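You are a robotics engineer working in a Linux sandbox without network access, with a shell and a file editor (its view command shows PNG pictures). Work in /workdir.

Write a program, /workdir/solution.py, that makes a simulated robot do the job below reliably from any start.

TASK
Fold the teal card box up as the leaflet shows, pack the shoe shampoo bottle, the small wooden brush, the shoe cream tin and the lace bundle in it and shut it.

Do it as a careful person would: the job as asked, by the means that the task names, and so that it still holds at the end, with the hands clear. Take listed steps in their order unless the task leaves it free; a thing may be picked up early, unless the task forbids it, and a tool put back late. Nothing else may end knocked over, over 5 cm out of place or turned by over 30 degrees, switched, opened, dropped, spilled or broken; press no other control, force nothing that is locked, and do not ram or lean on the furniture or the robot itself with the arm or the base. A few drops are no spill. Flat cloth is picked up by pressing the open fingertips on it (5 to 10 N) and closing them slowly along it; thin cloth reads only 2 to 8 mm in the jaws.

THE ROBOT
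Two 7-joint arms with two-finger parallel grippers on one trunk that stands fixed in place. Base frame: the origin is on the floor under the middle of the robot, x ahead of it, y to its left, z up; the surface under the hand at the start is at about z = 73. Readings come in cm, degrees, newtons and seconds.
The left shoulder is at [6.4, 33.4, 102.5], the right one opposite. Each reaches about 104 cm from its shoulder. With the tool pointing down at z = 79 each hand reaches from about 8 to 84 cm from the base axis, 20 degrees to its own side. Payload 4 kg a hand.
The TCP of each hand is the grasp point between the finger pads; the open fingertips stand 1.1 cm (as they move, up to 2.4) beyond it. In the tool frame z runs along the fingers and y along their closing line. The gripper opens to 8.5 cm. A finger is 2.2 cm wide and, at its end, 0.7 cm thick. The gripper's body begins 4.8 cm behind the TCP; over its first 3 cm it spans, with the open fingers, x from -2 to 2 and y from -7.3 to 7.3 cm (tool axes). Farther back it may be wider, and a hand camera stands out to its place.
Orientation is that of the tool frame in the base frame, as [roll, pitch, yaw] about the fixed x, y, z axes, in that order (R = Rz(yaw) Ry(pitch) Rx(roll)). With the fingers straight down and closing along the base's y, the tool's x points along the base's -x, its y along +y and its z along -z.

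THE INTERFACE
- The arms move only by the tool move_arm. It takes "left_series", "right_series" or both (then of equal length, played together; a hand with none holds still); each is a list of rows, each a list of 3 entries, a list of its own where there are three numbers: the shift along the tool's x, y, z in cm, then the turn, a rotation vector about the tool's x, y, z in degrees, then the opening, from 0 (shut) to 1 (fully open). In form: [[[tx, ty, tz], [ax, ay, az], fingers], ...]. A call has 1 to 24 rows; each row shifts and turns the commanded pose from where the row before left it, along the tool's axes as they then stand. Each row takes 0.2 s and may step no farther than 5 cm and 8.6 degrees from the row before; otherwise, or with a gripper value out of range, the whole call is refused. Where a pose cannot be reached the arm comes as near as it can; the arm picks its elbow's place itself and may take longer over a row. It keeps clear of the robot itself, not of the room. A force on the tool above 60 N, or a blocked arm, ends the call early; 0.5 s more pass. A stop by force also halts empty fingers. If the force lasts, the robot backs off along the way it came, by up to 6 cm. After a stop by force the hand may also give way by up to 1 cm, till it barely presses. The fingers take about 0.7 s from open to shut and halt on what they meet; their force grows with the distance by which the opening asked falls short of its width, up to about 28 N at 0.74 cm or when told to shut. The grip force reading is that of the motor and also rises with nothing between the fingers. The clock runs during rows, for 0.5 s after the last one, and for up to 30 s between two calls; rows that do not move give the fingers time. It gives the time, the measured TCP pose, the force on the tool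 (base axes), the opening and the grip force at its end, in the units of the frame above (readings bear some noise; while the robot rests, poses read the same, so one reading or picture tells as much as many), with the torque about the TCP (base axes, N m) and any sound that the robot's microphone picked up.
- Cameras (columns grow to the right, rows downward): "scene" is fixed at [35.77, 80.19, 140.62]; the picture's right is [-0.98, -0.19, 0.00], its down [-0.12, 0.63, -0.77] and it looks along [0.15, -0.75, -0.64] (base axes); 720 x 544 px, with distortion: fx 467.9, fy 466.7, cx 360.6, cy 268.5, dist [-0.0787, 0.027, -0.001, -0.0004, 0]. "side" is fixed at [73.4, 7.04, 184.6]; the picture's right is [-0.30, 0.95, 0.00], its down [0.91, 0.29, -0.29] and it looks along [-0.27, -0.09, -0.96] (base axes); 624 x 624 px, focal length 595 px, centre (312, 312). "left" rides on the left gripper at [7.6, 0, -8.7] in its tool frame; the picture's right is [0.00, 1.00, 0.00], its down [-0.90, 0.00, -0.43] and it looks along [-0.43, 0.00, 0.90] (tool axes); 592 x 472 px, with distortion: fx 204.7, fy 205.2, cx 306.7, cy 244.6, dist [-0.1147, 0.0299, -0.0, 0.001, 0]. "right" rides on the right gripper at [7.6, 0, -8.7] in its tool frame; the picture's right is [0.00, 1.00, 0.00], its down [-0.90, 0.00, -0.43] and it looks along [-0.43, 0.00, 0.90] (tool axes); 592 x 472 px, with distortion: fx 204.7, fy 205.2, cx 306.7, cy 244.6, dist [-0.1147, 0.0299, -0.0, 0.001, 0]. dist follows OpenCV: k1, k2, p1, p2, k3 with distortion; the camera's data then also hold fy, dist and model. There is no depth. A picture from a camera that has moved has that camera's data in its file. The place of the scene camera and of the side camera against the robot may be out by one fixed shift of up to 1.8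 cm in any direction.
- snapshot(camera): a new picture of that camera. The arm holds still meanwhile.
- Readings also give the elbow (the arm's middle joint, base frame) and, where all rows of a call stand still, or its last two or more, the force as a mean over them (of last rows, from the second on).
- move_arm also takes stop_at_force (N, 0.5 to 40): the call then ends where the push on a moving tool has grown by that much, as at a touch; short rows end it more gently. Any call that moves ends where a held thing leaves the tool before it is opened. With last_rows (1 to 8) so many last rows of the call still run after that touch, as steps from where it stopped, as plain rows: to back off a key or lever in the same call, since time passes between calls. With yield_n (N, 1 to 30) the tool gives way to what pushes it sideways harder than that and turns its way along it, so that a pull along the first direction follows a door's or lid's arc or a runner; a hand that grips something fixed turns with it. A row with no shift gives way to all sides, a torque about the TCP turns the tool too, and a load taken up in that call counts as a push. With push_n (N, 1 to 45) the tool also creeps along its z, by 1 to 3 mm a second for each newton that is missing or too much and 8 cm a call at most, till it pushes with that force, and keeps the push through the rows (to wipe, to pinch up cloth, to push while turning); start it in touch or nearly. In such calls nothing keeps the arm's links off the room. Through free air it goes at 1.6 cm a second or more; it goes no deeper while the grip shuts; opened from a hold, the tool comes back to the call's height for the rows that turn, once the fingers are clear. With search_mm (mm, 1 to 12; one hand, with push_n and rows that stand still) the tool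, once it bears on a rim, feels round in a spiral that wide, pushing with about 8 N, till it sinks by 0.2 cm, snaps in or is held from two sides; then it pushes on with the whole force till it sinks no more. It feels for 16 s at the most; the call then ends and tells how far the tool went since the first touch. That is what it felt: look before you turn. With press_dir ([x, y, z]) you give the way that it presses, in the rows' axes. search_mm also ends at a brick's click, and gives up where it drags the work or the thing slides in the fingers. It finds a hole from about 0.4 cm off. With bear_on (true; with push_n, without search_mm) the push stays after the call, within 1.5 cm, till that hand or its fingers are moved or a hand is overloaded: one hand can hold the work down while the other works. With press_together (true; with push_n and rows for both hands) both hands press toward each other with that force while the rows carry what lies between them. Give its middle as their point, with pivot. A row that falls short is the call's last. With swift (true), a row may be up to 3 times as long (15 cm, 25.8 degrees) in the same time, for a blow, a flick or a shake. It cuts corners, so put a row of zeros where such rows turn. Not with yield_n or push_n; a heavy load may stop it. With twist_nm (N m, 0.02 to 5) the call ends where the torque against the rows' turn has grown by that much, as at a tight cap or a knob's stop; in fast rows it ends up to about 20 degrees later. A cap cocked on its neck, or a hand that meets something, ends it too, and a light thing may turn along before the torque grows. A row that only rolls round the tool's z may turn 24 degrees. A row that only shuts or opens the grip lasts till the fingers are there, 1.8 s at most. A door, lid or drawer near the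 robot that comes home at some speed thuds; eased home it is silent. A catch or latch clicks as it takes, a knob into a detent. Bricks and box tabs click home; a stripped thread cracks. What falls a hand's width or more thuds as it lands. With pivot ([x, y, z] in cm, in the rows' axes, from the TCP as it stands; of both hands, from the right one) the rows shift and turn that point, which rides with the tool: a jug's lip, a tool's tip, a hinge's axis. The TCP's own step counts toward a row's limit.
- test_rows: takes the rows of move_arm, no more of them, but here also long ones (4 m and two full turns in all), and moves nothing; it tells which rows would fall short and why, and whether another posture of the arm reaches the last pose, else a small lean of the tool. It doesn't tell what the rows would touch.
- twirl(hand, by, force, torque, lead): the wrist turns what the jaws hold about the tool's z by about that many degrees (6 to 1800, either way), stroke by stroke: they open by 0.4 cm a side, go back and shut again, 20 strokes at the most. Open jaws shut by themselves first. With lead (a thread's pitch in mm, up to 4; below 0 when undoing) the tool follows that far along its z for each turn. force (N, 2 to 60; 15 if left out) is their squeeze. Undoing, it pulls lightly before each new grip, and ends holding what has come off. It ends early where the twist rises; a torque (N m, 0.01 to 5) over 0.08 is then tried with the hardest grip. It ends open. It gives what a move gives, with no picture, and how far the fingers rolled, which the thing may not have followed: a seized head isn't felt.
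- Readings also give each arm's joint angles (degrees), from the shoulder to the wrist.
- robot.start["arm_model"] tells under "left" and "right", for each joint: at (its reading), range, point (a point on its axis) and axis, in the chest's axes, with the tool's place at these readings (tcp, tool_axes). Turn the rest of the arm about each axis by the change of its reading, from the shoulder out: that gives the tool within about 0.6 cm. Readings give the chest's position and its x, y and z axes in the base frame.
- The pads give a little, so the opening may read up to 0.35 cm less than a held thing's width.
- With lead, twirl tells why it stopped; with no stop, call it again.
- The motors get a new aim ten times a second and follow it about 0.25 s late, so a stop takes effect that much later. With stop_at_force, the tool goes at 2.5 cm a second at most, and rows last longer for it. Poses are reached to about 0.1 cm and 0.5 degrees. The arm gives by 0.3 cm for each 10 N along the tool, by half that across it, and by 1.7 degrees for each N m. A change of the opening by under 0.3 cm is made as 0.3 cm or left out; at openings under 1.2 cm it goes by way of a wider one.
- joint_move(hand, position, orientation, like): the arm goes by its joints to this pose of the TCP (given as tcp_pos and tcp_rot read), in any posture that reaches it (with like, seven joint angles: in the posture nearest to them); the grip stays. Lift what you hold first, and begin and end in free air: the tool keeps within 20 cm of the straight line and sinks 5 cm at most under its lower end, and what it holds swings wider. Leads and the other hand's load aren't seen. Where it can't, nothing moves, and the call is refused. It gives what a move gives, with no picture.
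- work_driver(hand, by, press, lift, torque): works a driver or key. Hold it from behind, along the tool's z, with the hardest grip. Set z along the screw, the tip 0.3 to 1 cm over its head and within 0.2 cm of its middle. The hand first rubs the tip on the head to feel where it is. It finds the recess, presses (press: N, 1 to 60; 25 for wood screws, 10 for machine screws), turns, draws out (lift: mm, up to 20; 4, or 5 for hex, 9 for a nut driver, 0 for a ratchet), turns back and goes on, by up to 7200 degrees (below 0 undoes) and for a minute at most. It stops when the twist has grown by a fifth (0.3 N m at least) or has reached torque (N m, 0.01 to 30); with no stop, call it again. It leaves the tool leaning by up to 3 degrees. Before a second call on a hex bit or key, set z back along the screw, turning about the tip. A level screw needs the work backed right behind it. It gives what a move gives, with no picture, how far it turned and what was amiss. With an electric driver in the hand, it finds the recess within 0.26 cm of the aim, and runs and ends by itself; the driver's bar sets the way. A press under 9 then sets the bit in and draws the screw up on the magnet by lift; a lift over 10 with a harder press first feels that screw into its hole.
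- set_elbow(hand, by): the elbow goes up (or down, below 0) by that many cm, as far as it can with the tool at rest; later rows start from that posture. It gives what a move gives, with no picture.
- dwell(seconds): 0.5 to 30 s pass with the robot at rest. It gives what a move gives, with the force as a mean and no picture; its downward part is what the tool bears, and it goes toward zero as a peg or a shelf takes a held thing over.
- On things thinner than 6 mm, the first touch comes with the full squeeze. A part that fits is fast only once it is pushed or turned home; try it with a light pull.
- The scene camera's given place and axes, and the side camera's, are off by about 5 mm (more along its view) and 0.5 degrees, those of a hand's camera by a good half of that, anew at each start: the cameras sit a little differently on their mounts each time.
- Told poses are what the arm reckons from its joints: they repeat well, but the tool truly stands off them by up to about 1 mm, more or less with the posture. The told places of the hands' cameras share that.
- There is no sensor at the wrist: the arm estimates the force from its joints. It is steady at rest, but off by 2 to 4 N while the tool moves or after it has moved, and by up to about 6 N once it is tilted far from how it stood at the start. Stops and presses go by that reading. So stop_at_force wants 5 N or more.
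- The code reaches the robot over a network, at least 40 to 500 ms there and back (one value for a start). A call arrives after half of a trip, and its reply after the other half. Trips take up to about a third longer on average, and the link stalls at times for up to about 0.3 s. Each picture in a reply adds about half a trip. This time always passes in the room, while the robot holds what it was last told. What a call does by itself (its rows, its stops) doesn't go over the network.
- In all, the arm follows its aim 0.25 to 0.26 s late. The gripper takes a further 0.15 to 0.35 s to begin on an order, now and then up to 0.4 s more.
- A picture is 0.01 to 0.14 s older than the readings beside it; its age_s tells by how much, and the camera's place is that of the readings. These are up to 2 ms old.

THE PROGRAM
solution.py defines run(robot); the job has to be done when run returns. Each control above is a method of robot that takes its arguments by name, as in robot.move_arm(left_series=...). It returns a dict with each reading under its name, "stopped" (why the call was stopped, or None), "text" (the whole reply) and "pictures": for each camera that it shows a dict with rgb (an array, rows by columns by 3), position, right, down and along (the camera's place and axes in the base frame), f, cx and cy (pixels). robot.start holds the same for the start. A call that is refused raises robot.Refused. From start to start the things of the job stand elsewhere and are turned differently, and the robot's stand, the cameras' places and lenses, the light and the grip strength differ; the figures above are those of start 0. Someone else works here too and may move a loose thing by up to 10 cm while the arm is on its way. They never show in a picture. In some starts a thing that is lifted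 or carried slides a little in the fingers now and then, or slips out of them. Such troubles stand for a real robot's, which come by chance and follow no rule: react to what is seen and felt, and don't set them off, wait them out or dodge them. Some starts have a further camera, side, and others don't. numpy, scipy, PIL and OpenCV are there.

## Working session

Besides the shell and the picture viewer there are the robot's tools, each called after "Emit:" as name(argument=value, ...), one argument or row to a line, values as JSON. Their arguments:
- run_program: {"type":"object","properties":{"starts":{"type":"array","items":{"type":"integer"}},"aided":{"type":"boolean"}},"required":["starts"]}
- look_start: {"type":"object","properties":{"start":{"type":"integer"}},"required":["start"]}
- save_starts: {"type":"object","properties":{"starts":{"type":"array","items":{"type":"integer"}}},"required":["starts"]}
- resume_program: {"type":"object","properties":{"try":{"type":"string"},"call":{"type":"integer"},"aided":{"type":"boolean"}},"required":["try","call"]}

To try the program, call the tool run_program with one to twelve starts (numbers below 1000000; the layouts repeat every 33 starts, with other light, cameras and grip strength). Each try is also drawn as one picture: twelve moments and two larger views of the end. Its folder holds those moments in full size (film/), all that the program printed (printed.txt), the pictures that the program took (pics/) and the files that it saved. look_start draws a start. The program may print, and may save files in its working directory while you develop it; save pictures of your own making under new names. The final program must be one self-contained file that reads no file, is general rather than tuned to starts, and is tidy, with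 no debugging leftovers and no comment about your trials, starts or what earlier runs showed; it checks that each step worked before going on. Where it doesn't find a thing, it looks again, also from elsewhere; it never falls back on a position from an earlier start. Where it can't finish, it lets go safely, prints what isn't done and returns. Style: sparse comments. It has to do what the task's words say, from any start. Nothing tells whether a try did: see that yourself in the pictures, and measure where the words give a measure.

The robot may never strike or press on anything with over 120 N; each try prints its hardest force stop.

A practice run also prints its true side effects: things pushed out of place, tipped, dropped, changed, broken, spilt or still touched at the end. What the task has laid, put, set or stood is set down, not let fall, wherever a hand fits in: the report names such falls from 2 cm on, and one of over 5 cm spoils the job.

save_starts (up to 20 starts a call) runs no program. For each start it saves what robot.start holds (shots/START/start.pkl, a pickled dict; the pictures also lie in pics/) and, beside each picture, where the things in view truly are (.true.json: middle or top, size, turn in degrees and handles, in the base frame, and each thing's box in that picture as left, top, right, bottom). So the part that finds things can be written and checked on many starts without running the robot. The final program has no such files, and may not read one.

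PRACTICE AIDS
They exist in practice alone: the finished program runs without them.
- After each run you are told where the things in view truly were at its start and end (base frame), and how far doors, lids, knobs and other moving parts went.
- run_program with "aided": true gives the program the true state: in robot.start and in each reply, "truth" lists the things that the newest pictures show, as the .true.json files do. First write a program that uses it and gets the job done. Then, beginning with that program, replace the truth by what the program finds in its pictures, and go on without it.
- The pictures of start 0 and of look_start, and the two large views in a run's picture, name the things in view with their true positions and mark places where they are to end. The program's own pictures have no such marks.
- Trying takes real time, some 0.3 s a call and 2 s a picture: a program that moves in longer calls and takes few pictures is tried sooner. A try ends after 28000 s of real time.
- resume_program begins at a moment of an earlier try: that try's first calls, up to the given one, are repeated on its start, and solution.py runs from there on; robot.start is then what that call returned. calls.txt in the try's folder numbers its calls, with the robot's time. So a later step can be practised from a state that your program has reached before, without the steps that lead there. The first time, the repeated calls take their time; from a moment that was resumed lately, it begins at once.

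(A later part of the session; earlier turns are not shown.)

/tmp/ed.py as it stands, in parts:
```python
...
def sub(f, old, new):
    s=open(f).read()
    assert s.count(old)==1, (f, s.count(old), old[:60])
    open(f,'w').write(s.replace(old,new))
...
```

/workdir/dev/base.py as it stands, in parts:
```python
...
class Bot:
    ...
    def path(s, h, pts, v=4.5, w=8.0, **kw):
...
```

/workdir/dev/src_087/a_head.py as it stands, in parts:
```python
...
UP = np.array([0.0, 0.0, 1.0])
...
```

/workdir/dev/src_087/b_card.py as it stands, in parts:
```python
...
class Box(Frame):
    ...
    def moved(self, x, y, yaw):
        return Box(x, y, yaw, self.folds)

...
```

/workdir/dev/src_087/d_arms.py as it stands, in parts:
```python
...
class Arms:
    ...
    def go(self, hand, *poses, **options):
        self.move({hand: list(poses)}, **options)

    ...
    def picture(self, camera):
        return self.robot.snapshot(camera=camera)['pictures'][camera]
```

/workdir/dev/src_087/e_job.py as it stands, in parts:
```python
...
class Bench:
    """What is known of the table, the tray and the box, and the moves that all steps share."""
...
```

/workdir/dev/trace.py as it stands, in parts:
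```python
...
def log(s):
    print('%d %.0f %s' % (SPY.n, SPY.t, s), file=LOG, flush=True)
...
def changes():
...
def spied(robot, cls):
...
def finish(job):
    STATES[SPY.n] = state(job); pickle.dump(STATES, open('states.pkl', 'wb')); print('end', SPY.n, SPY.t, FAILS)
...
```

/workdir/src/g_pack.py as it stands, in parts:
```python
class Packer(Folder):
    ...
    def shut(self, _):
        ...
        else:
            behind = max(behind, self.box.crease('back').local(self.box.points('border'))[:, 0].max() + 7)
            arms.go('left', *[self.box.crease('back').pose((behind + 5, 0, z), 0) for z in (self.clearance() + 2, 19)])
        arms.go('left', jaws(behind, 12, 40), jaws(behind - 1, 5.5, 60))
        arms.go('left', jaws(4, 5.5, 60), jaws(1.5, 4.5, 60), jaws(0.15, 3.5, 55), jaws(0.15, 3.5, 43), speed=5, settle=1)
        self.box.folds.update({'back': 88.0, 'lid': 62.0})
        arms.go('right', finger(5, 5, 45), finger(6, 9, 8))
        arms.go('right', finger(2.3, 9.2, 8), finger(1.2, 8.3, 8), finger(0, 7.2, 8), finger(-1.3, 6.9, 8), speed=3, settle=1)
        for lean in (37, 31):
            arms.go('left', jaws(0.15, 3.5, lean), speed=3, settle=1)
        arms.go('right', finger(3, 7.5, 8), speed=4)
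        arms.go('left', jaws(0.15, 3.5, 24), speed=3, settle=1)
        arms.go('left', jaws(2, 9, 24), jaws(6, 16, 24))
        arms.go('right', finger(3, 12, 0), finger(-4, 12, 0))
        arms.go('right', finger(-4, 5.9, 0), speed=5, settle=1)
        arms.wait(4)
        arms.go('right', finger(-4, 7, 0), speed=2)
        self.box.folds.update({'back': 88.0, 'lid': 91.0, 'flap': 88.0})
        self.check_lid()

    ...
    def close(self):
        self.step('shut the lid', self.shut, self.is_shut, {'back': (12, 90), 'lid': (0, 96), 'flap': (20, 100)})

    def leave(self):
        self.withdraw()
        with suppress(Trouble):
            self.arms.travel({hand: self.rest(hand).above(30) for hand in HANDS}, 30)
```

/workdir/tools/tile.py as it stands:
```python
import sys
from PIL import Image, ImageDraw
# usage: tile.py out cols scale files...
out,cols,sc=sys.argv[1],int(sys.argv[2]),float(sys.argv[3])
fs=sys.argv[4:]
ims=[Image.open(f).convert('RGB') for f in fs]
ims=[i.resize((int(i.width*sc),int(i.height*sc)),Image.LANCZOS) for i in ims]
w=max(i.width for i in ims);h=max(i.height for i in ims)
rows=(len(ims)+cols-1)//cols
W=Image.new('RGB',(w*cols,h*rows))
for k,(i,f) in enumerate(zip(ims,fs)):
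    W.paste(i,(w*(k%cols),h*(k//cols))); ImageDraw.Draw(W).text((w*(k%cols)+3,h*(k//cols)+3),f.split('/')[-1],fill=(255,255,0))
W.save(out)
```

Emit:
run_program(
  starts=[251,268,270,274,276,284,292],
)

```text
start 251: the program ran to its end; ended at 794 s after 388 calls; force stops 0; side effects: none; picture: runs/087_start251/film.png
truly, at the start (base frame, cm): teal card box middle [61.3, 22.4, 73.1], turned 151.0 degrees; shoe shampoo bottle middle [84.5, -27.6, 74.4], turned -89.0 degrees; teal card box inside top [61.2, 22.3, 73.3], turned 151.0 degrees; small wooden brush middle [77.9, -27.6, 74.5], turned -94.0 degrees; shoe cream tin middle [70.9, -27.4, 74.4], turned -91.0 degrees; lace bundle middle [64.0, -27.3, 74.3], turned -87.0 degrees; teal card box back wall middle [55.4, 11.9, 73.1], turned to -0.0 degrees (shut 90.0, open 0.0); teal card box right back ear middle [44.2, 18.5, 73.1], turned to 0.0 degrees (shut 90.0, open 0.0); teal card box right side middle [49.9, 28.8, 73.1], turned to 0.0 degrees (shut 90.0, open 0.0); teal card box lid middle [49.8, 1.8, 73.1], turned to -0.0 degrees (shut 90.0, open 0.0); teal card box right lid wing middle [39.2, 7.3, 73.1], turned to 0.0 degrees (shut 90.0, open 0.0); teal card box lid flap middle [44.4, -7.9, 73.1], turned to 0.0 degrees (shut 90.0, open 0.0); teal card box left back ear middle [67.0, 5.8, 73.1], turned to 0.0 degrees (shut 90.0, open 0.0); teal card box left side middle [72.7, 16.1, 73.1], turned to -0.0 degrees (shut 90.0, open 0.0); teal card box left lid wing middle [60.1, -4.4, 73.1], turned to 0.0 degrees (shut 90.0, open 0.0); teal card box front wall middle [67.2, 33.0, 73.1], turned to -0.0 degrees (shut 90.0, open 0.0)
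truly, at the end (base frame, cm): teal card box middle [54.4, 3.0, 73.1], turned 1.0 degrees; shoe shampoo bottle middle [48.9, 1.2, 74.3], turned -90.0 degrees; teal card box inside top [54.4, 3.2, 73.3], turned 1.0 degrees; small wooden brush middle [60.2, 0.9, 74.4], turned -89.0 degrees; shoe cream tin middle [54.5, 8.1, 74.3], turned -6.0 degrees; lace bundle middle [54.8, 0.1, 74.2], turned -89.0 degrees; teal card box wall top middle [54.5, -5.8, 79.0], turned to 79.5 degrees (shut 90.0, open 0.0); teal card box left front ear middle [47.3, -5.9, 76.1], turned to 89.6 degrees (shut 90.0, open 0.0); teal card box front wall middle [54.6, -6.1, 76.1], turned to 89.6 degrees (shut 90.0, open 0.0); teal card box inner wall middle [54.5, -5.4, 76.2], turned to 99.7 degrees (shut 90.0, open 0.0); teal card box lid flap middle [54.5, -5.1, 76.2], turned to 89.3 degrees (shut 90.0, open 0.0); teal card box lid middle [54.4, 3.5, 78.8], turned to 90.9 degrees (shut 90.0, open 0.0); teal card box left lid wing middle [44.9, 3.1, 76.5], turned to 93.8 degrees (shut 90.0, open 0.0); teal card box left side middle [44.2, 2.9, 76.1], turned to 89.3 degrees (shut 90.0, open 0.0); teal card box right lid wing middle [63.9, 3.4, 76.5], turned to 94.9 degrees (shut 90.0, open 0.0); teal card box right side middle [64.6, 3.2, 76.1], turned to 89.3 degrees (shut 90.0, open 0.0)
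truly, parts that move: teal card box back wall turns from 90 (shut) to 0 (open) degrees: -0 at the start, -3.1 to 90.4 on the way, 90 at the end; teal card box right back ear turns from 90 (shut) to 0 (open) degrees: 0 at the start, -44.1 to 150.7 on the way, 89.9 at the end; teal card box right side turns from 90 (shut) to 0 (open) degrees: 0 at the start, -1.6 to 150.6 on the way, 89.3 at the end; teal card box lid turns from 90 (shut) to 0 (open) degrees: -0 at the start, -0.9 to 90.9 on the way, 90.9 at the end; teal card box right lid wing turns from 90 (shut) to 0 (open) degrees: 0 at the start, 0 to 160.6 on the way, 94.9 at the end; teal card box lid flap turns from 90 (shut) to 0 (open) degrees: 0 at the start, 0 to 104.4 on the way, 89.3 at the end; teal card box left back ear turns from 90 (shut) to 0 (open) degrees: 0 at the start, -42.7 to 149 on the way, 89.6 at the end; teal card box left side turns from 90 (shut) to 0 (open) degrees: -0 at the start, -0 to 150.2 on the way, 89.3 at the end

start 268: the program ran to its end; ended at 792 s after 434 calls; force stops 1, the hardest at 72 N; side effects: none; picture: runs/087_start268/film.png
truly, at the start (base frame, cm): teal card box middle [56.3, 27.7, 73.1], turned -7.0 degrees; shoe shampoo bottle middle [56.4, -32.6, 74.4], turned -176.0 degrees; teal card box inside top [56.4, 27.8, 73.3], turned -7.0 degrees; small wooden brush middle [56.1, -26.0, 74.5], turned 179.0 degrees; shoe cream tin middle [55.9, -19.0, 74.4], turned -178.0 degrees; lace bundle middle [55.7, -12.1, 74.3], turned -174.0 degrees; teal card box front wall middle [54.8, 15.7, 73.1], turned to -0.0 degrees (shut 90.0, open 0.0); teal card box wall top middle [54.4, 12.5, 73.1], turned to -0.0 degrees (shut 90.0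, open 0.0); teal card box left front ear middle [41.9, 17.6, 73.1], turned to -0.0 degrees (shut 90.0, open 0.0); teal card box inner wall middle [54.0, 9.3, 73.1], turned to 0.0 degrees (shut 90.0, open 0.0); cream goods tray middle [56.0, -22.6, 73.6], turned -178.0 degrees; teal card box left side middle [43.4, 29.3, 73.1], turned to 0.0 degrees (shut 90.0, open 0.0); teal card box right front ear middle [67.8, 14.4, 73.1], turned to -0.0 degrees (shut 90.0, open 0.0); teal card box right side middle [69.3, 26.0, 73.1], turned to 0.0 degrees (shut 90.0, open 0.0); teal card box back wall middle [57.8, 39.6, 73.1], turned to -0.0 degrees (shut 90.0, open 0.0); teal card box left back ear middle [44.8, 41.0, 73.1], turned to 0.0 degrees (shut 90.0, open 0.0)
truly, at the end (base frame, cm): teal card box middle [53.8, 4.5, 73.1], turned 0.0 degrees; shoe shampoo bottle middle [48.3, 3.2, 74.3], turned -91.0 degrees; teal card box inside top [53.8, 4.7, 73.3], turned 0.0 degrees; small wooden brush middle [59.6, 2.9, 74.4], turned -91.0 degrees; shoe cream tin middle [53.7, 9.7, 74.3], turned -104.0 degrees; lace bundle middle [53.9, 1.8, 74.2], turned -91.0 degrees; teal card box wall top middle [53.8, -4.3, 78.9], turned to 92.4 degrees (shut 90.0, open 0.0); teal card box left front ear middle [46.5, -4.3, 76.1], turned to 89.6 degrees (shut 90.0, open 0.0); cream goods tray middle [56.1, -23.4, 73.6], turned -178.0 degrees; teal card box front wall middle [53.8, -4.7, 76.1], turned to 89.5 degrees (shut 90.0, open 0.0); teal card box inner wall middle [53.8, -3.9, 76.1], turned to 86.9 degrees (shut 90.0, open 0.0); teal card box lid flap middle [53.8, -3.5, 76.0], turned to 86.2 degrees (shut 90.0, open 0.0); teal card box right front ear middle [61.0, -4.3, 76.1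], turned to 89.6 degrees (shut 90.0, open 0.0); teal card box left side middle [43.6, 4.5, 76.1], turned to 89.5 degrees (shut 90.0, open 0.0); teal card box left lid wing middle [44.2, 5.0, 76.4], turned to 93.4 degrees (shut 90.0, open 0.0); teal card box lid middle [53.8, 5.2, 78.7], turned to 93.6 degrees (shut 90.0, open 0.0)
truly, parts that move: teal card box front wall turns from 90 (shut) to 0 (open) degrees: -0 at the start, -0.5 to 90.4 on the way, 89.5 at the end; teal card box wall top turns from 90 (shut) to 0 (open) degrees: -0 at the start, -0.3 to 92.4 on the way, 92.4 at the end; teal card box left front ear turns from 90 (shut) to 0 (open) degrees: -0 at the start, -42.7 to 150.2 on the way, 89.6 at the end; teal card box inner wall turns from 90 (shut) to 0 (open) degrees: 0 at the start, 0 to 130.1 on the way, 86.9 at the end; teal card box left side turns from 90 (shut) to 0 (open) degrees: 0 at the start, 0 to 150.4 on the way, 89.5 at the end; teal card box right front ear turns from 90 (shut) to 0 (open) degrees: -0 at the start, -38.2 to 150.4 on the way, 89.6 at the end; teal card box right side turns from 90 (shut) to 0 (open) degrees: 0 at the start, 0 to 149.2 on the way, 89.5 at the end; teal card box back wall turns from 90 (shut) to 0 (open) degrees: -0 at the start, -1.2 to 90.4 on the way, 87.4 at the end
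lock the front wall: the card slipped off the finger
shut the lid: stopped in row 8 (right hand): the force on the tool passed its limit at 72 N (the readings are from after the stop); the commanded pose is now the measured one

start 270: the program ran to its end; ended at 753 s after 383 calls; force stops 0; side effects: none; picture: runs/087_start270/film.png
truly, at the start (base frame, cm): teal card box middle [59.7, 19.5, 73.1], turned -164.0 degrees; shoe shampoo bottle middle [68.2, -28.4, 74.4], turned -100.0 degrees; teal card box inside top [59.7, 19.3, 73.3], turned -164.0 degrees; small wooden brush middle [61.8, -27.1, 74.5], turned -105.0 degrees; shoe cream tin middle [54.9, -25.7, 74.4], turned -102.0 degrees; lace bundle middle [48.1, -24.3, 74.3], turned -98.0 degrees; cream goods tray middle [58.4, -26.4, 73.6], turned -102.0 degrees; teal card box right side middle [47.1, 15.9, 73.1], turned to 0.0 degrees (shut 90.0, open 0.0); teal card box right front ear middle [43.9, 27.2, 73.1], turned to -0.0 degrees (shut 90.0, open 0.0); teal card box right back ear middle [50.4, 4.6, 73.1], turned to 0.0 degrees (shut 90.0, open 0.0); teal card box right lid wing middle [54.8, -6.9, 73.1], turned to 0.0 degrees (shut 90.0, open 0.0); teal card box front wall middle [56.4, 31.1, 73.1], turned to -0.0 degrees (shut 90.0, open 0.0); teal card box lid flap middle [69.3, -13.9, 73.1], turned to 0.0 degrees (shut 90.0, open 0.0); teal card box wall top middle [55.5, 34.2, 73.1], turned to -0.0 degrees (shut 90.0, open 0.0); teal card box back wall middle [63.0, 7.9, 73.1], turned to -0.0 degrees (shut 90.0, open 0.0); teal card box inner wall middle [54.6, 37.2, 73.1], turned to -0.0 degrees (shut 90.0, open 0.0)
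truly, at the end (base frame, cm): teal card box middle [50.1, 3.1, 73.1], turned 1.0 degrees; shoe shampoo bottle middle [44.7, 1.3, 74.3], turned -90.0 degrees; small wooden brush middle [55.9, 1.5, 74.4], turned -89.0 degrees; shoe cream tin middle [50.1, 8.4, 74.3], turned -20.0 degrees; lace bundle middle [50.5, 0.4, 74.2], turned -89.0 degrees; teal card box wall top middle [50.3, -5.7, 79.0], turned to 79.2 degrees (shut 90.0, open 0.0); teal card box left front ear middle [43.0, -5.9, 76.1], turned to 89.6 degrees (shut 90.0, open 0.0); teal card box front wall middle [50.3, -6.1, 76.1], turned to 89.6 degrees (shut 90.0, open 0.0); teal card box inner wall middle [50.3, -5.4, 76.2], turned to 100.0 degrees (shut 90.0, open 0.0); teal card box lid flap middle [50.3, -5.0, 76.2], turned to 88.8 degrees (shut 90.0, open 0.0); teal card box right front ear middle [57.5, -5.6, 76.1], turned to 89.6 degrees (shut 90.0, open 0.0); cream goods tray middle [59.2, -26.5, 73.6], turned -102.0 degrees; teal card box lid middle [50.1, 3.6, 78.8], turned to 91.4 degrees (shut 90.0, open 0.0); teal card box left lid wing middle [40.6, 3.1, 76.5], turned to 94.3 degrees (shut 90.0, open 0.0); teal card box left side middle [39.9, 2.9, 76.1], turned to 89.4 degrees (shut 90.0, open 0.0); teal card box right lid wing middle [59.6, 3.5, 76.5], turned to 94.6 degrees (shut 90.0, open 0.0)
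truly, parts that move: teal card box right side turns from 90 (shut) to 0 (open) degrees: 0 at the start, -0.1 to 151.9 on the way, 89.4 at the end; teal card box right front ear turns from 90 (shut) to 0 (open) degrees: -0 at the start, -48.2 to 150.1 on the way, 89.6 at the end; teal card box right back ear turns from 90 (shut) to 0 (open) degrees: 0 at the start, -48.2 to 150.1 on the way, 89.6 at the end; teal card box right lid wing turns from 90 (shut) to 0 (open) degrees: 0 at the start, 0 to 160.4 on the way, 94.6 at the end; teal card box front wall turns from 90 (shut) to 0 (open) degrees: -0 at the start, -0 to 90.4 on the way, 89.6 at the end; teal card box lid flap turns from 90 (shut) to 0 (open) degrees: 0 at the start, 0 to 101.7 on the way, 88.8 at the end; teal card box wall top turns from 90 (shut) to 0 (open) degrees: -0 at the start, -0.1 to 81.6 on the way, 79.2 at the end; teal card box back wall turns from 90 (shut) to 0 (open) degrees: -0 at the start, -3 to 90.4 on the way, 89.7 at the end

start 274: the program ran to its end; ended at 785 s after 375 calls; force stops 0; side effects: none; picture: runs/087_start274/film.png
truly, at the start (base frame, cm): teal card box middle [57.9, 17.7, 73.1], turned 178.0 degrees; shoe shampoo bottle middle [58.0, -30.1, 74.4], turned 102.0 degrees; teal card box inside top [57.9, 17.5, 73.3], turned 178.0 degrees; small wooden brush middle [64.4, -28.9, 74.5], turned 97.0 degrees; shoe cream tin middle [71.3, -27.7, 74.4], turned 100.0 degrees; lace bundle middle [78.1, -26.5, 74.3], turned 104.0 degrees; teal card box right back ear middle [44.5, 6.3, 73.1], turned to 0.0 degrees (shut 90.0, open 0.0); teal card box right side middle [44.8, 18.1, 73.1], turned to 0.0 degrees (shut 90.0, open 0.0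); teal card box back wall middle [57.5, 5.6, 73.1], turned to -0.0 degrees (shut 90.0, open 0.0); teal card box right lid wing middle [45.2, -5.9, 73.1], turned to 0.0 degrees (shut 90.0, open 0.0); teal card box lid middle [57.2, -5.9, 73.1], turned to 0.0 degrees (shut 90.0, open 0.0); teal card box lid flap middle [56.8, -17.0, 73.1], turned to 0.0 degrees (shut 90.0, open 0.0); teal card box right front ear middle [45.2, 29.8, 73.1], turned to -0.0 degrees (shut 90.0, open 0.0); teal card box front wall middle [58.2, 29.8, 73.1], turned to -0.0 degrees (shut 90.0, open 0.0); cream goods tray middle [67.8, -28.3, 73.6], turned 100.0 degrees; teal card box left back ear middle [70.6, 5.5, 73.1], turned to 0.0 degrees (shut 90.0, open 0.0)
truly, at the end (base frame, cm): teal card box middle [50.6, 2.7, 73.1], turned 1.0 degrees; shoe shampoo bottle middle [45.2, 3.2, 74.3], turned 91.0 degrees; teal card box inside top [50.6, 2.9, 73.3], turned 1.0 degrees; small wooden brush middle [56.4, 1.3, 74.4], turned 91.0 degrees; shoe cream tin middle [50.7, 8.0, 74.3], turned -174.0 degrees; lace bundle middle [50.9, 0.0, 74.2], turned 91.0 degrees; teal card box wall top middle [50.7, -6.2, 79.0], turned to 79.1 degrees (shut 90.0, open 0.0); teal card box left front ear middle [43.5, -6.3, 76.1], turned to 89.6 degrees (shut 90.0, open 0.0); teal card box front wall middle [50.7, -6.5, 76.1], turned to 89.6 degrees (shut 90.0, open 0.0); teal card box inner wall middle [50.7, -5.8, 76.2], turned to 100.1 degrees (shut 90.0, open 0.0); teal card box lid flap middle [50.7, -5.4, 76.3], turned to 89.3 degrees (shut 90.0, open 0.0); teal card box right front ear middle [58.0, -6.1, 76.1], turned to 89.6 degrees (shut 90.0, open 0.0); teal card box lid middle [50.6, 3.2, 78.9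], turned to 90.9 degrees (shut 90.0, open 0.0); teal card box left lid wing middle [41.1, 2.7, 76.6], turned to 94.5 degrees (shut 90.0, open 0.0); teal card box left side middle [40.4, 2.5, 76.1], turned to 89.3 degrees (shut 90.0, open 0.0); teal card box right lid wing middle [60.1, 3.0, 76.6], turned to 94.9 degrees (shut 90.0, open 0.0)
truly, parts that move: teal card box right back ear turns from 90 (shut) to 0 (open) degrees: 0 at the start, -46.8 to 151 on the way, 89.6 at the end; teal card box right side turns from 90 (shut) to 0 (open) degrees: 0 at the start, -1.1 to 151.4 on the way, 89.3 at the end; teal card box back wall turns from 90 (shut) to 0 (open) degrees: -0 at the start, -3 to 90.4 on the way, 89.8 at the end; teal card box right lid wing turns from 90 (shut) to 0 (open) degrees: 0 at the start, 0 to 160.7 on the way, 94.9 at the end; teal card box lid turns from 90 (shut) to 0 (open) degrees: 0 at the start, -1 to 90.9 on the way, 90.9 at the end; teal card box lid flap turns from 90 (shut) to 0 (open) degrees: 0 at the start, 0 to 103 on the way, 89.3 at the end; teal card box right front ear turns from 90 (shut) to 0 (open) degrees: -0 at the start, -46.9 to 150.2 on the way, 89.6 at the end; teal card box front wall turns from 90 (shut) to 0 (open) degrees: -0 at the start, -0 to 90.4 on the way, 89.6 at the end

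start 276: the program ran to its end; ended at 748 s after 382 calls; force stops 0; side effects: none; picture: runs/087_start276/film.png
truly, at the start (base frame, cm): teal card box middle [58.8, 26.9, 73.1], turned 155.0 degrees; shoe shampoo bottle middle [55.3, -27.9, 74.4], turned 90.0 degrees; teal card box inside top [58.8, 26.8, 73.3], turned 155.0 degrees; small wooden brush middle [61.9, -28.0, 74.5], turned 85.0 degrees; shoe cream tin middle [68.9, -28.2, 74.4], turned 88.0 degrees; lace bundle middle [75.8, -28.5, 74.3], turned 92.0 degrees; cream goods tray middle [65.3, -28.1, 73.6], turned 88.0 degrees; teal card box right lid wing middle [37.8, 10.3, 73.1], turned to 0.0 degrees (shut 90.0, open 0.0); teal card box lid middle [48.8, 5.5, 73.1], turned to 0.0 degrees (shut 90.0, open 0.0); teal card box right back ear middle [42.0, 21.8, 73.1], turned to 0.0 degrees (shut 90.0, open 0.0); teal card box back wall middle [53.7, 16.0, 73.1], turned to -0.0 degrees (shut 90.0, open 0.0); teal card box lid flap middle [44.1, -4.5, 73.1], turned to 0.0 degrees (shut 90.0, open 0.0); teal card box left lid wing middle [59.5, 0.1, 73.1], turned to 0.0 degrees (shut 90.0, open 0.0); teal card box right side middle [47.0, 32.4, 73.1], turned to 0.0 degrees (shut 90.0, open 0.0); teal card box left back ear middle [65.7, 10.7, 73.1], turned to 0.0 degrees (shut 90.0, open 0.0); teal card box left side middle [70.7, 21.4, 73.1], turned to 0.0 degrees (shut 90.0, open 0.0)
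truly, at the end (base frame, cm): teal card box middle [49.5, 2.7, 73.1], turned 1.0 degrees; shoe shampoo bottle middle [44.1, 2.9, 74.3], turned 91.0 degrees; teal card box inside top [49.5, 2.9, 73.3], turned 1.0 degrees; small wooden brush middle [55.3, 1.4, 74.4], turned 91.0 degrees; shoe cream tin middle [49.4, 8.1, 74.3], turned 173.0 degrees; lace bundle middle [49.7, 0.1, 74.2], turned 91.0 degrees; teal card box wall top middle [49.7, -6.2, 79.0], turned to 79.1 degrees (shut 90.0, open 0.0); teal card box front wall middle [49.7, -6.5, 76.1], turned to 89.6 degrees (shut 90.0, open 0.0); teal card box left front ear middle [42.4, -6.3, 76.1], turned to 89.6 degrees (shut 90.0, open 0.0); teal card box inner wall middle [49.7, -5.8, 76.2], turned to 100.1 degrees (shut 90.0, open 0.0); teal card box lid flap middle [49.7, -5.4, 76.1], turned to 89.0 degrees (shut 90.0, open 0.0); teal card box lid middle [49.5, 3.2, 78.8], turned to 91.2 degrees (shut 90.0, open 0.0); teal card box left lid wing middle [40.0, 2.7, 76.5], turned to 94.8 degrees (shut 90.0, open 0.0); teal card box left side middle [39.3, 2.5, 76.1], turned to 89.4 degrees (shut 90.0, open 0.0); cream goods tray middle [65.3, -28.1, 73.6], turned 88.0 degrees; teal card box right lid wing middle [59.0, 3.0, 76.5], turned to 94.9 degrees (shut 90.0, open 0.0)
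truly, parts that move: teal card box right lid wing turns from 90 (shut) to 0 (open) degrees: 0 at the start, 0 to 161 on the way, 94.9 at the end; teal card box lid turns from 90 (shut) to 0 (open) degrees: 0 at the start, -0.7 to 91.2 on the way, 91.2 at the end; teal card box right back ear turns from 90 (shut) to 0 (open) degrees: 0 at the start, -44.1 to 151.1 on the way, 89.9 at the end; teal card box back wall turns from 90 (shut) to 0 (open) degrees: -0 at the start, -3 to 90.4 on the way, 90.3 at the end; teal card box lid flap turns from 90 (shut) to 0 (open) degrees: 0 at the start, 0 to 103.9 on the way, 89 at the end; teal card box left lid wing turns from 90 (shut) to 0 (open) degrees: 0 at the start, -2.4 to 160.7 on the way, 94.8 at the end; teal card box right side turns from 90 (shut) to 0 (open) degrees: 0 at the start, -1.4 to 150.7 on the way, 89.4 at the end; teal card box left back ear turns from 90 (shut) to 0 (open) degrees: 0 at the start, -48 to 149.2 on the way, 89.6 at the end

start 284: the program ran to its end; ended at 773 s after 386 calls; force stops 0; side effects: none; picture: runs/087_start284/film.png
truly, at the start (base frame, cm): teal card box middle [61.3, 22.4, 73.1], turned 151.0 degrees; shoe shampoo bottle middle [84.5, -27.6, 74.4], turned -89.0 degrees; teal card box inside top [61.2, 22.3, 73.3], turned 151.0 degrees; small wooden brush middle [77.9, -27.6, 74.5], turned -94.0 degrees; shoe cream tin middle [70.9, -27.4, 74.4], turned -91.0 degrees; lace bundle middle [64.0, -27.3, 74.3], turned -87.0 degrees; teal card box back wall middle [55.4, 11.9, 73.1], turned to -0.0 degrees (shut 90.0, open 0.0); teal card box right back ear middle [44.2, 18.5, 73.1], turned to 0.0 degrees (shut 90.0, open 0.0); teal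 card box lid middle [49.8, 1.8, 73.1], turned to -0.0 degrees (shut 90.0, open 0.0); teal card box right lid wing middle [39.2, 7.3, 73.1], turned to 0.0 degrees (shut 90.0, open 0.0); teal card box right side middle [49.9, 28.8, 73.1], turned to 0.0 degrees (shut 90.0, open 0.0); teal card box left back ear middle [67.0, 5.8, 73.1], turned to 0.0 degrees (shut 90.0, open 0.0); teal card box left lid wing middle [60.1, -4.4, 73.1], turned to 0.0 degrees (shut 90.0, open 0.0); teal card box left side middle [72.7, 16.1, 73.1], turned to -0.0 degrees (shut 90.0, open 0.0); teal card box lid flap middle [44.4, -7.9, 73.1], turned to 0.0 degrees (shut 90.0, open 0.0); teal card box front wall middle [67.2, 33.0, 73.1], turned to -0.0 degrees (shut 90.0, open 0.0)
truly, at the end (base frame, cm): teal card box middle [54.3, 2.5, 73.1], turned 1.0 degrees; shoe shampoo bottle middle [48.6, 0.7, 74.3], turned -90.0 degrees; teal card box inside top [54.3, 2.7, 73.3], turned 1.0 degrees; small wooden brush middle [60.1, 0.9, 74.4], turned -89.0 degrees; shoe cream tin middle [54.3, 7.6, 74.3], turned -6.0 degrees; lace bundle middle [54.7, -0.2, 74.2], turned -89.0 degrees; teal card box wall top middle [54.4, -6.4, 79.0], turned to 80.5 degrees (shut 90.0, open 0.0); teal card box left front ear middle [47.2, -6.4, 76.1], turned to 89.6 degrees (shut 90.0, open 0.0); teal card box front wall middle [54.4, -6.7, 76.1], turned to 89.6 degrees (shut 90.0, open 0.0); teal card box inner wall middle [54.4, -6.0, 76.2], turned to 98.7 degrees (shut 90.0, open 0.0); teal card box lid flap middle [54.4, -5.6, 76.2], turned to 89.3 degrees (shut 90.0, open 0.0); teal card box right front ear middle [61.7, -6.3, 76.1], turned to 89.6 degrees (shut 90.0, open 0.0); teal card box lid middle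 [54.3, 3.0, 78.8], turned to 90.9 degrees (shut 90.0, open 0.0); teal card box left lid wing middle [44.8, 2.6, 76.5], turned to 94.1 degrees (shut 90.0, open 0.0); teal card box left side middle [44.1, 2.4, 76.1], turned to 89.3 degrees (shut 90.0, open 0.0); teal card box right lid wing middle [63.8, 2.8, 76.5], turned to 95.2 degrees (shut 90.0, open 0.0)
truly, parts that move: teal card box back wall turns from 90 (shut) to 0 (open) degrees: -0 at the start, -3 to 90.4 on the way, 90 at the end; teal card box right back ear turns from 90 (shut) to 0 (open) degrees: 0 at the start, -44.1 to 150.8 on the way, 89.9 at the end; teal card box lid turns from 90 (shut) to 0 (open) degrees: -0 at the start, -0.9 to 90.9 on the way, 90.9 at the end; teal card box right lid wing turns from 90 (shut) to 0 (open) degrees: 0 at the start, 0 to 161.2 on the way, 95.2 at the end; teal card box right side turns from 90 (shut) to 0 (open) degrees: 0 at the start, -2 to 150.6 on the way, 89.3 at the end; teal card box left back ear turns from 90 (shut) to 0 (open) degrees: 0 at the start, -58.5 to 149.7 on the way, 89.6 at the end; teal card box left lid wing turns from 90 (shut) to 0 (open) degrees: 0 at the start, -4.3 to 159.3 on the way, 94.1 at the end; teal card box left side turns from 90 (shut) to 0 (open) degrees: -0 at the start, -0 to 154.5 on the way, 89.3 at the end

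start 292: the program ran to its end; ended at 702 s after 381 calls; force stops 0; side effects: none; picture: runs/087_start292/film.png
truly, at the start (base frame, cm): teal card box middle [46.7, 26.5, 73.1], turned -168.0 degrees; shoe shampoo bottle middle [75.7, -31.1, 74.4], turned -95.0 degrees; teal card box inside top [46.7, 26.3, 73.3], turned -168.0 degrees; small wooden brush middle [69.1, -30.4, 74.5], turned -100.0 degrees; shoe cream tin middle [62.1, -29.6, 74.4], turned -97.0 degrees; lace bundle middle [55.3, -28.8, 74.3], turned -93.0 degrees; cream goods tray middle [65.7, -30.0, 73.6], turned -97.0 degrees; teal card box lid flap middle [54.1, -7.5, 73.1], turned to 0.0 degrees (shut 90.0, open 0.0); teal card box back wall middle [49.2, 14.7, 73.1], turned to -0.0 degrees (shut 90.0, open 0.0); teal card box right back ear middle [36.4, 12.2, 73.1], turned to 0.0 degrees (shut 90.0, open 0.0); teal card box lid middle [51.7, 3.4, 73.1], turned to 0.0 degrees (shut 90.0, open 0.0); teal card box right lid wing middle [40.1, 0.5, 73.1], turned to 0.0 degrees (shut 90.0, open 0.0); teal card box right side middle [33.9, 23.7, 73.1], turned to 0.0 degrees (shut 90.0, open 0.0); teal card box left back ear middle [61.9, 17.8, 73.1], turned to 0.0 degrees (shut 90.0, open 0.0); teal card box left lid wing middle [63.5, 5.6, 73.1], turned to 0.0 degrees (shut 90.0, open 0.0); teal card box left side middle [59.4, 29.3, 73.1], turned to 0.0 degrees (shut 90.0, open 0.0)
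truly, at the end (base frame, cm): teal card box middle [48.9, 2.5, 73.1], turned 1.0 degrees; shoe shampoo bottle middle [43.5, 0.9, 74.3], turned -89.0 degrees; teal card box inside top [48.9, 2.7, 73.3], turned 1.0 degrees; small wooden brush middle [54.6, 1.1, 74.4], turned -88.0 degrees; shoe cream tin middle [48.9, 7.6, 74.3], turned -9.0 degrees; lace bundle middle [49.2, -0.1, 74.2], turned -89.0 degrees; teal card box wall top middle [49.0, -6.4, 79.0], turned to 80.2 degrees (shut 90.0, open 0.0); teal card box left front ear middle [41.8, -6.5, 76.1], turned to 89.6 degrees (shut 90.0, open 0.0); teal card box front wall middle [49.0, -6.7, 76.1], turned to 89.6 degrees (shut 90.0, open 0.0); teal card box inner wall middle [49.0, -6.0, 76.2], turned to 99.0 degrees (shut 90.0, open 0.0); teal card box lid flap middle [49.0, -5.6, 76.1], turned to 88.9 degrees (shut 90.0, open 0.0); teal card box left lid wing middle [39.3, 2.5, 76.5], turned to 94.1 degrees (shut 90.0, open 0.0); teal card box left side middle [38.7, 2.3, 76.1], turned to 89.4 degrees (shut 90.0, open 0.0); teal card box lid middle [48.9, 3.0, 78.8], turned to 91.3 degrees (shut 90.0, open 0.0); teal card box right front ear middle [56.3, -6.2, 76.1], turned to 89.6 degrees (shut 90.0, open 0.0); teal card box right lid wing middle [58.4, 2.8, 76.5], turned to 93.5 degrees (shut 90.0, open 0.0)
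truly, parts that move: teal card box lid flap turns from 90 (shut) to 0 (open) degrees: 0 at the start, 0 to 104.8 on the way, 88.9 at the end; teal card box back wall turns from 90 (shut) to 0 (open) degrees: -0 at the start, -3 to 90.4 on the way, 90 at the end; teal card box right back ear turns from 90 (shut) to 0 (open) degrees: 0 at the start, -47.4 to 150.9 on the way, 89.9 at the end; teal card box lid turns from 90 (shut) to 0 (open) degrees: 0 at the start, -0.8 to 91.3 on the way, 91.3 at the end; teal card box right lid wing turns from 90 (shut) to 0 (open) degrees: 0 at the start, 0 to 158.7 on the way, 93.5 at the end; teal card box right side turns from 90 (shut) to 0 (open) degrees: 0 at the start, 0 to 151.5 on the way, 89.4 at the end; teal card box left back ear turns from 90 (shut) to 0 (open) degrees: 0 at the start, -33.9 to 150.4 on the way, 89.6 at the end; teal card box left lid wing turns from 90 (shut) to 0 (open) degrees: 0 at the start, 0 to 159.6 on the way, 94.1 at the end
```

```bash
cd /workdir
tail -62 runs/087_start268/calls.txt | awk '{printf "%s %s %s; ", $1,$2,substr($4,1,4)}'; echo; ls runs/087_start268/pics/*.png | tail -14 | sed 's/.*\///' | tr '\n' ' '; python3 tools/tile.py view/t.png 4 0.75 $(ls runs/087_start268/pics/*.png | tail -10)
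```

```text
373 661.3 snap; 374 661.4 snap; 375 663.7 move; 376 666.9 move; 377 668.7 move; 378 674.0 move; 379 677.8 move; 380 681.4 dwel; 381 685.9 move; 382 689.9 move; 383 694.1 move; 384 696.2 move; 385 700.1 move; 386 701.6 move; 387 702.6 move; 388 704.3 move; 389 705.9 move; 390 706.9 move; 391 708.0 move; 392 709.3 move; 393 711.3 move; 394 712.6 move; 395 714.0 move; 396 714.8 move; 397 716.1 move; 398 717.5 move; 399 718.2 move; 400 722.0 move; 401 725.8 move; 402 725.9 snap; 403 727.7 move; 404 727.7 snap; 405 731.3 move; 406 731.4 snap; 407 733.6 move; 408 733.7 snap; 409 736.2 move; 410 740.1 move; 411 740.2 snap; 412 740.3 snap; 413 742.7 move; 414 745.9 move; 415 747.1 move; 416 751.1 move; 417 755.3 move; 418 757.4 move; 419 761.3 move; 420 762.3 move; 421 763.3 move; 422 765.0 move; 423 766.0 move; 424 767.5 move; 425 768.9 move; 426 771.0 move; 427 775.6 dwel; 428 776.9 move; 429 782.3 move; 430 784.0 move; 431 787.6 dwel; 432 787.6 snap; 433 787.8 snap; 434 792.1 move; 
402_right.png 408_left.png 414_right.png 416_right.png 420_left.png 421_right.png 451_left.png 453_left.png 455_left.png 457_left.png 460_left.png 461_right.png 483_left.png 484_right.png 
```

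View /workdir/view/t.png

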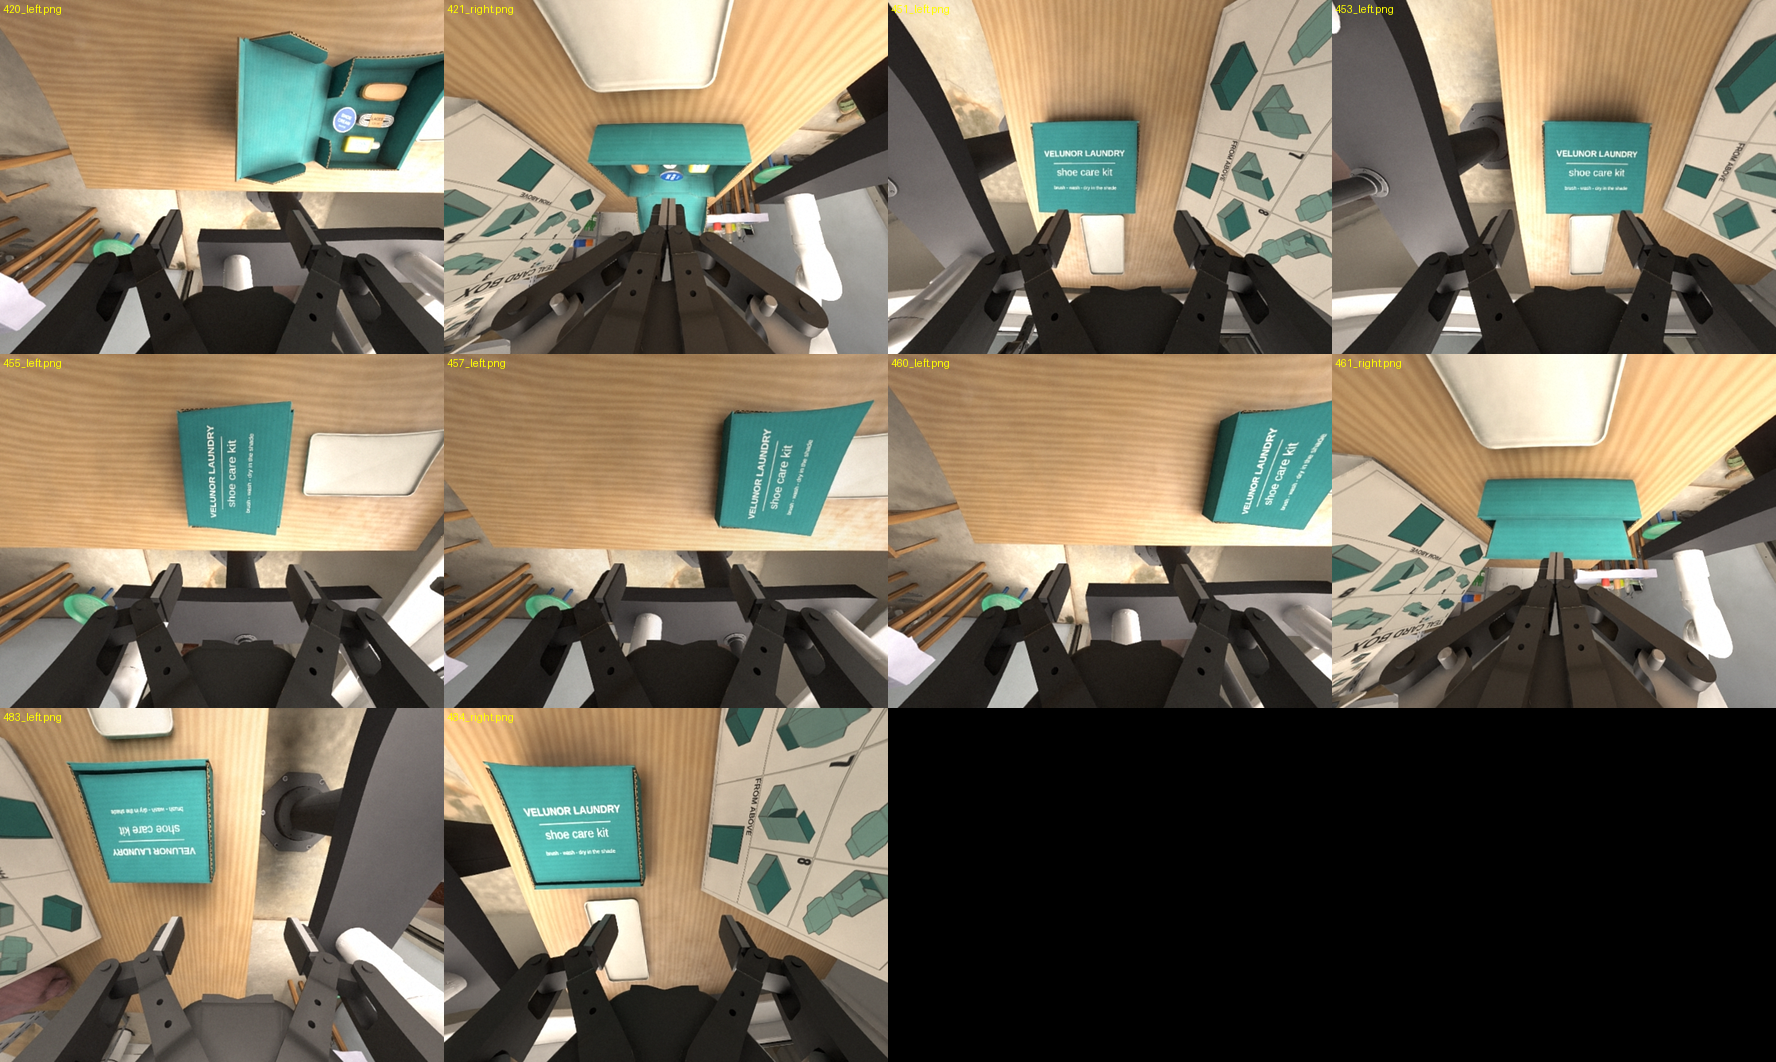

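```bash
cd /workdir && cat > dev/p2.py <<'EOF'


def parts(r):
    T = r.get('truth') or []
    if isinstance(T, dict): T = T.get('things', [])
    print('  ', r.get('stopped'), r.get('right_tcp_pos'), r.get('right_wrist_force'), '; '.join('%s %s' % (t['name'][14:] or 'box', t.get('now', (t['centre'], t.get('yaw'), t.get('tilt')))) for t in T if t['name'].startswith('teal') and 'inside' not in t['name'] and 'ear' not in t['name']))
def run(robot):
    parts(robot.start)
    for c in ('scene', 'right'): parts(robot.snapshot(camera=c))
    for i in range(4):
        r = robot.move_arm(right_series=[[[0, 0, 0.75], [0, 0, 0], 0]] * 2, stop_at_force=25); parts(r)
        if r['stopped']: break
    for c in ('scene', 'left', 'right'): parts(robot.snapshot(camera=c))
EOF
cat src/a_head.py dev/p2.py > solution.py
```

```text
(no output)
```

Emit:
resume_program(
  try="087_start268",
  call=392,
  aided=true,
)

```text
start 268: the program ran to its end; ended at 714 s after 9 calls; force stops 1, the hardest at 64 N; side effects: care box lid is still touched; picture: runs/088_start268/film.png
truly, at the start (base frame, cm): teal card box middle [56.3, 27.7, 73.1], turned -7.0 degrees; shoe shampoo bottle middle [56.4, -32.6, 74.4], turned -176.0 degrees; teal card box inside top [56.4, 27.8, 73.3], turned -7.0 degrees; small wooden brush middle [56.1, -26.0, 74.5], turned 179.0 degrees; shoe cream tin middle [55.9, -19.0, 74.4], turned -178.0 degrees; lace bundle middle [55.7, -12.1, 74.3], turned -174.0 degrees; teal card box front wall middle [54.8, 15.7, 73.1], turned to -0.0 degrees (shut 90.0, open 0.0); teal card box wall top middle [54.4, 12.5, 73.1], turned to -0.0 degrees (shut 90.0, open 0.0); teal card box left front ear middle [41.9, 17.6, 73.1], turned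 to -0.0 degrees (shut 90.0, open 0.0); teal card box inner wall middle [54.0, 9.3, 73.1], turned to 0.0 degrees (shut 90.0, open 0.0); cream goods tray middle [56.0, -22.6, 73.6], turned -178.0 degrees; teal card box left side middle [43.4, 29.3, 73.1], turned to 0.0 degrees (shut 90.0, open 0.0); teal card box right front ear middle [67.8, 14.4, 73.1], turned to -0.0 degrees (shut 90.0, open 0.0); teal card box right side middle [69.3, 26.0, 73.1], turned to 0.0 degrees (shut 90.0, open 0.0); teal card box back wall middle [57.8, 39.6, 73.1], turned to -0.0 degrees (shut 90.0, open 0.0); teal card box left back ear middle [44.8, 41.0, 73.1], turned to 0.0 degrees (shut 90.0, open 0.0)
truly, at the end (base frame, cm): teal card box middle [53.9, 5.4, 73.1], turned 0.0 degrees; shoe shampoo bottle middle [48.5, 4.0, 74.3], turned -90.0 degrees; small wooden brush middle [59.7, 3.8, 74.4], turned -90.0 degrees; shoe cream tin middle [53.8, 10.6, 74.3], turned -104.0 degrees; lace bundle middle [54.1, 2.7, 74.2], turned -91.0 degrees; teal card box lid flap middle [53.9, -2.4, 81.3], turned to 91.0 degrees (shut 90.0, open 0.0); teal card box wall top middle [53.9, -3.5, 78.9], turned to 93.3 degrees (shut 90.0, open 0.0); teal card box lid middle [53.9, 6.6, 81.3], turned to 77.6 degrees (shut 90.0, open 0.0); teal card box inner wall middle [53.9, -3.1, 76.1], turned to 85.9 degrees (shut 90.0, open 0.0); teal card box front wall middle [53.9, -3.8, 76.1], turned to 89.5 degrees (shut 90.0, open 0.0); teal card box left front ear middle [46.7, -3.5, 76.1], turned to 89.6 degrees (shut 90.0, open 0.0); teal card box right front ear middle [61.2, -3.4, 76.1], turned to 89.6 degrees (shut 90.0, open 0.0); teal card box left lid wing middle [44.3, 5.5, 79.2], turned to 93.6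 degrees (shut 90.0, open 0.0); teal card box right lid wing middle [63.4, 5.6, 79.2], turned to 93.4 degrees (shut 90.0, open 0.0); teal card box left side middle [43.7, 5.3, 76.1], turned to 89.5 degrees (shut 90.0, open 0.0); teal card box right side middle [64.1, 5.4, 76.1], turned to 89.5 degrees (shut 90.0, open 0.0)
truly, parts that move: teal card box front wall turns from 90 (shut) to 0 (open) degrees: -0 at the start, -0.5 to 90.4 on the way, 89.5 at the end; teal card box wall top turns from 90 (shut) to 0 (open) degrees: -0 at the start, -0.3 to 93.3 on the way, 93.3 at the end; teal card box left front ear turns from 90 (shut) to 0 (open) degrees: -0 at the start, -42.7 to 150.2 on the way, 89.6 at the end; teal card box inner wall turns from 90 (shut) to 0 (open) degrees: 0 at the start, 0 to 130.1 on the way, 85.9 at the end; teal card box left side turns from 90 (shut) to 0 (open) degrees: 0 at the start, 0 to 150.4 on the way, 89.5 at the end; teal card box right front ear turns from 90 (shut) to 0 (open) degrees: -0 at the start, -38.2 to 150.4 on the way, 89.6 at the end; teal card box right side turns from 90 (shut) to 0 (open) degrees: 0 at the start, 0 to 149.2 on the way, 89.5 at the end; teal card box back wall turns from 90 (shut) to 0 (open) degrees: -0 at the start, -1.2 to 90.4 on the way, 86.5 at the end
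   None [53.65, -0.72, 87.31] [-0.8, 1.4, -0.3] box ([53.9, 5.4, 73.1], 0.0, 0); lid flap 91.1; wall top 88.7; lid 77.4; inner wall 90.6; front wall 89.5; left lid wing 93.8; right lid wing 93.7; back wall 86.5
   None None None box ([53.9, 5.4, 73.1], 0.0, 0); lid flap 91.1; wall top 88.7; lid 77.4; inner wall 90.6; front wall 89.5; left lid wing 93.8; right lid wing 93.7; back wall 86.5
   None None None box ([53.9, 5.4, 73.1], 0.0, 0); lid flap 91.1; wall top 88.7; lid 77.4; inner wall 90.6; front wall 89.5; left lid wing 93.8; right lid wing 93.7; back wall 86.5
   None [53.69, -0.69, 86.2] [-2.1, 0.0, 6.1] box ([53.9, 5.4, 73.1], 0.0, 0); lid flap 91.0; wall top 88.7; lid 77.4; inner wall 90.6; front wall 89.5; left lid wing 93.8; right lid wing 93.7; left side 89.3
   None [53.66, -0.68, 86.15] [-8.7, -4.5, 28.1] box ([53.9, 5.4, 73.1], 0.0, 0); lid flap 90.9; wall top 89.2; lid 77.6; inner wall 90.6; front wall 89.5; left lid wing 93.7; right lid wing 93.6; left side 89.3
   None [53.67, -0.67, 86.09] [-15.1, -8.7, 49.7] box ([53.9, 5.4, 73.1], 0.0, 0); lid flap 90.8; wall top 93.1; lid 77.8; inner wall 87.3; front wall 89.5; left lid wing 93.6; right lid wing 93.4; left side 89.4
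   stopped in row 2 (right hand): the force on the tool passed its limit at 64 N (the readings are from after the stop); the commanded pose is now the measured one [53.66, -0.61, 86.16] [-3.1, -0.1, 5.9] box ([53.9, 5.4, 73.1], 0.0, 0); lid flap 91.0; wall top 93.3; lid 77.6; inner wall 85.9; front wall 89.5; left lid wing 93.6; right lid wing 93.4; left side 89.5
   None None None box ([53.9, 5.4, 73.1], 0.0, 0); lid flap 91.0; wall top 93.3; lid 77.6; inner wall 85.9; front wall 89.5; left lid wing 93.6; right lid wing 93.4; left side 89.5
   None None None box ([53.9, 5.4, 73.1], 0.0, 0); lid flap 91.0; wall top 93.3; lid 77.6; inner wall 85.9; front wall 89.5; left lid wing 93.6; right lid wing 93.4; left side 89.5; right side 89.5
   None None None box ([53.9, 5.4, 73.1], 0.0, 0); lid flap 91.0; wall top 93.3; lid 77.6; inner wall 85.9; front wall 89.5; left lid wing 93.6; right lid wing 93.4; left side 89.5; right side 89.5
```

```bash
cd /workdir && python3 - <<'EOF'
import sys; sys.path.insert(0,'tools')
from ed import *
f='src/g_pack.py'
sub(f,"for lean in (37, 31):","for lean in (37, 31, 27):")
sub(f,"arms.go('right', finger(-4, 5.9, 0), speed=5, settle=1)","arms.go('right', finger(-4, 5.9, 0), speed=2.5, settle=1, stop_at_force=20)")
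EOF
cat > dev/m6.py <<'EOF'


DY = 0.45
_app = Bench.approach
def app(self, *a, **k):
    _app(self, *a, **k)
    if not FAILS: self.box = self.box.moved(self.box.origin[0], self.box.origin[1] + DY, self.box.yaw)
Bench.approach = app
def run(robot):
    job = spied(robot, Packer)
    try:
        job.close()
    except (Trouble, Enough) as e:
        print('GAVE UP', e)
    finish(job)
    job.leave(); job.arms.picture('scene'); log('END' + changes())
EOF
grep -H "== shut" runs/052_*/trace.txt; N=$(grep "== shut the lid 0" runs/052_start73/trace.txt | cut -d' ' -f1); python3 dev/mk.py dev/m6.py 052_start73 $N; echo $N
```

```text
runs/052_start153/trace.txt:365 722 == shut the lid 0 j3 [-40, -24]
runs/052_start73/trace.txt:341 647 == shut the lid 0 j3 [-14, -33]
runs/052_start75/trace.txt:364 681 == shut the lid 0 j3 [-39, -32]
runs/052_start77/trace.txt:421 751 == shut the lid 0 j3 [-34, -38]
runs/052_start80/trace.txt:334 650 == shut the lid 0 j3 [-34, -31]
runs/052_start82/trace.txt:358 735 == shut the lid 0 j3 [-39, -20]
built
341
```

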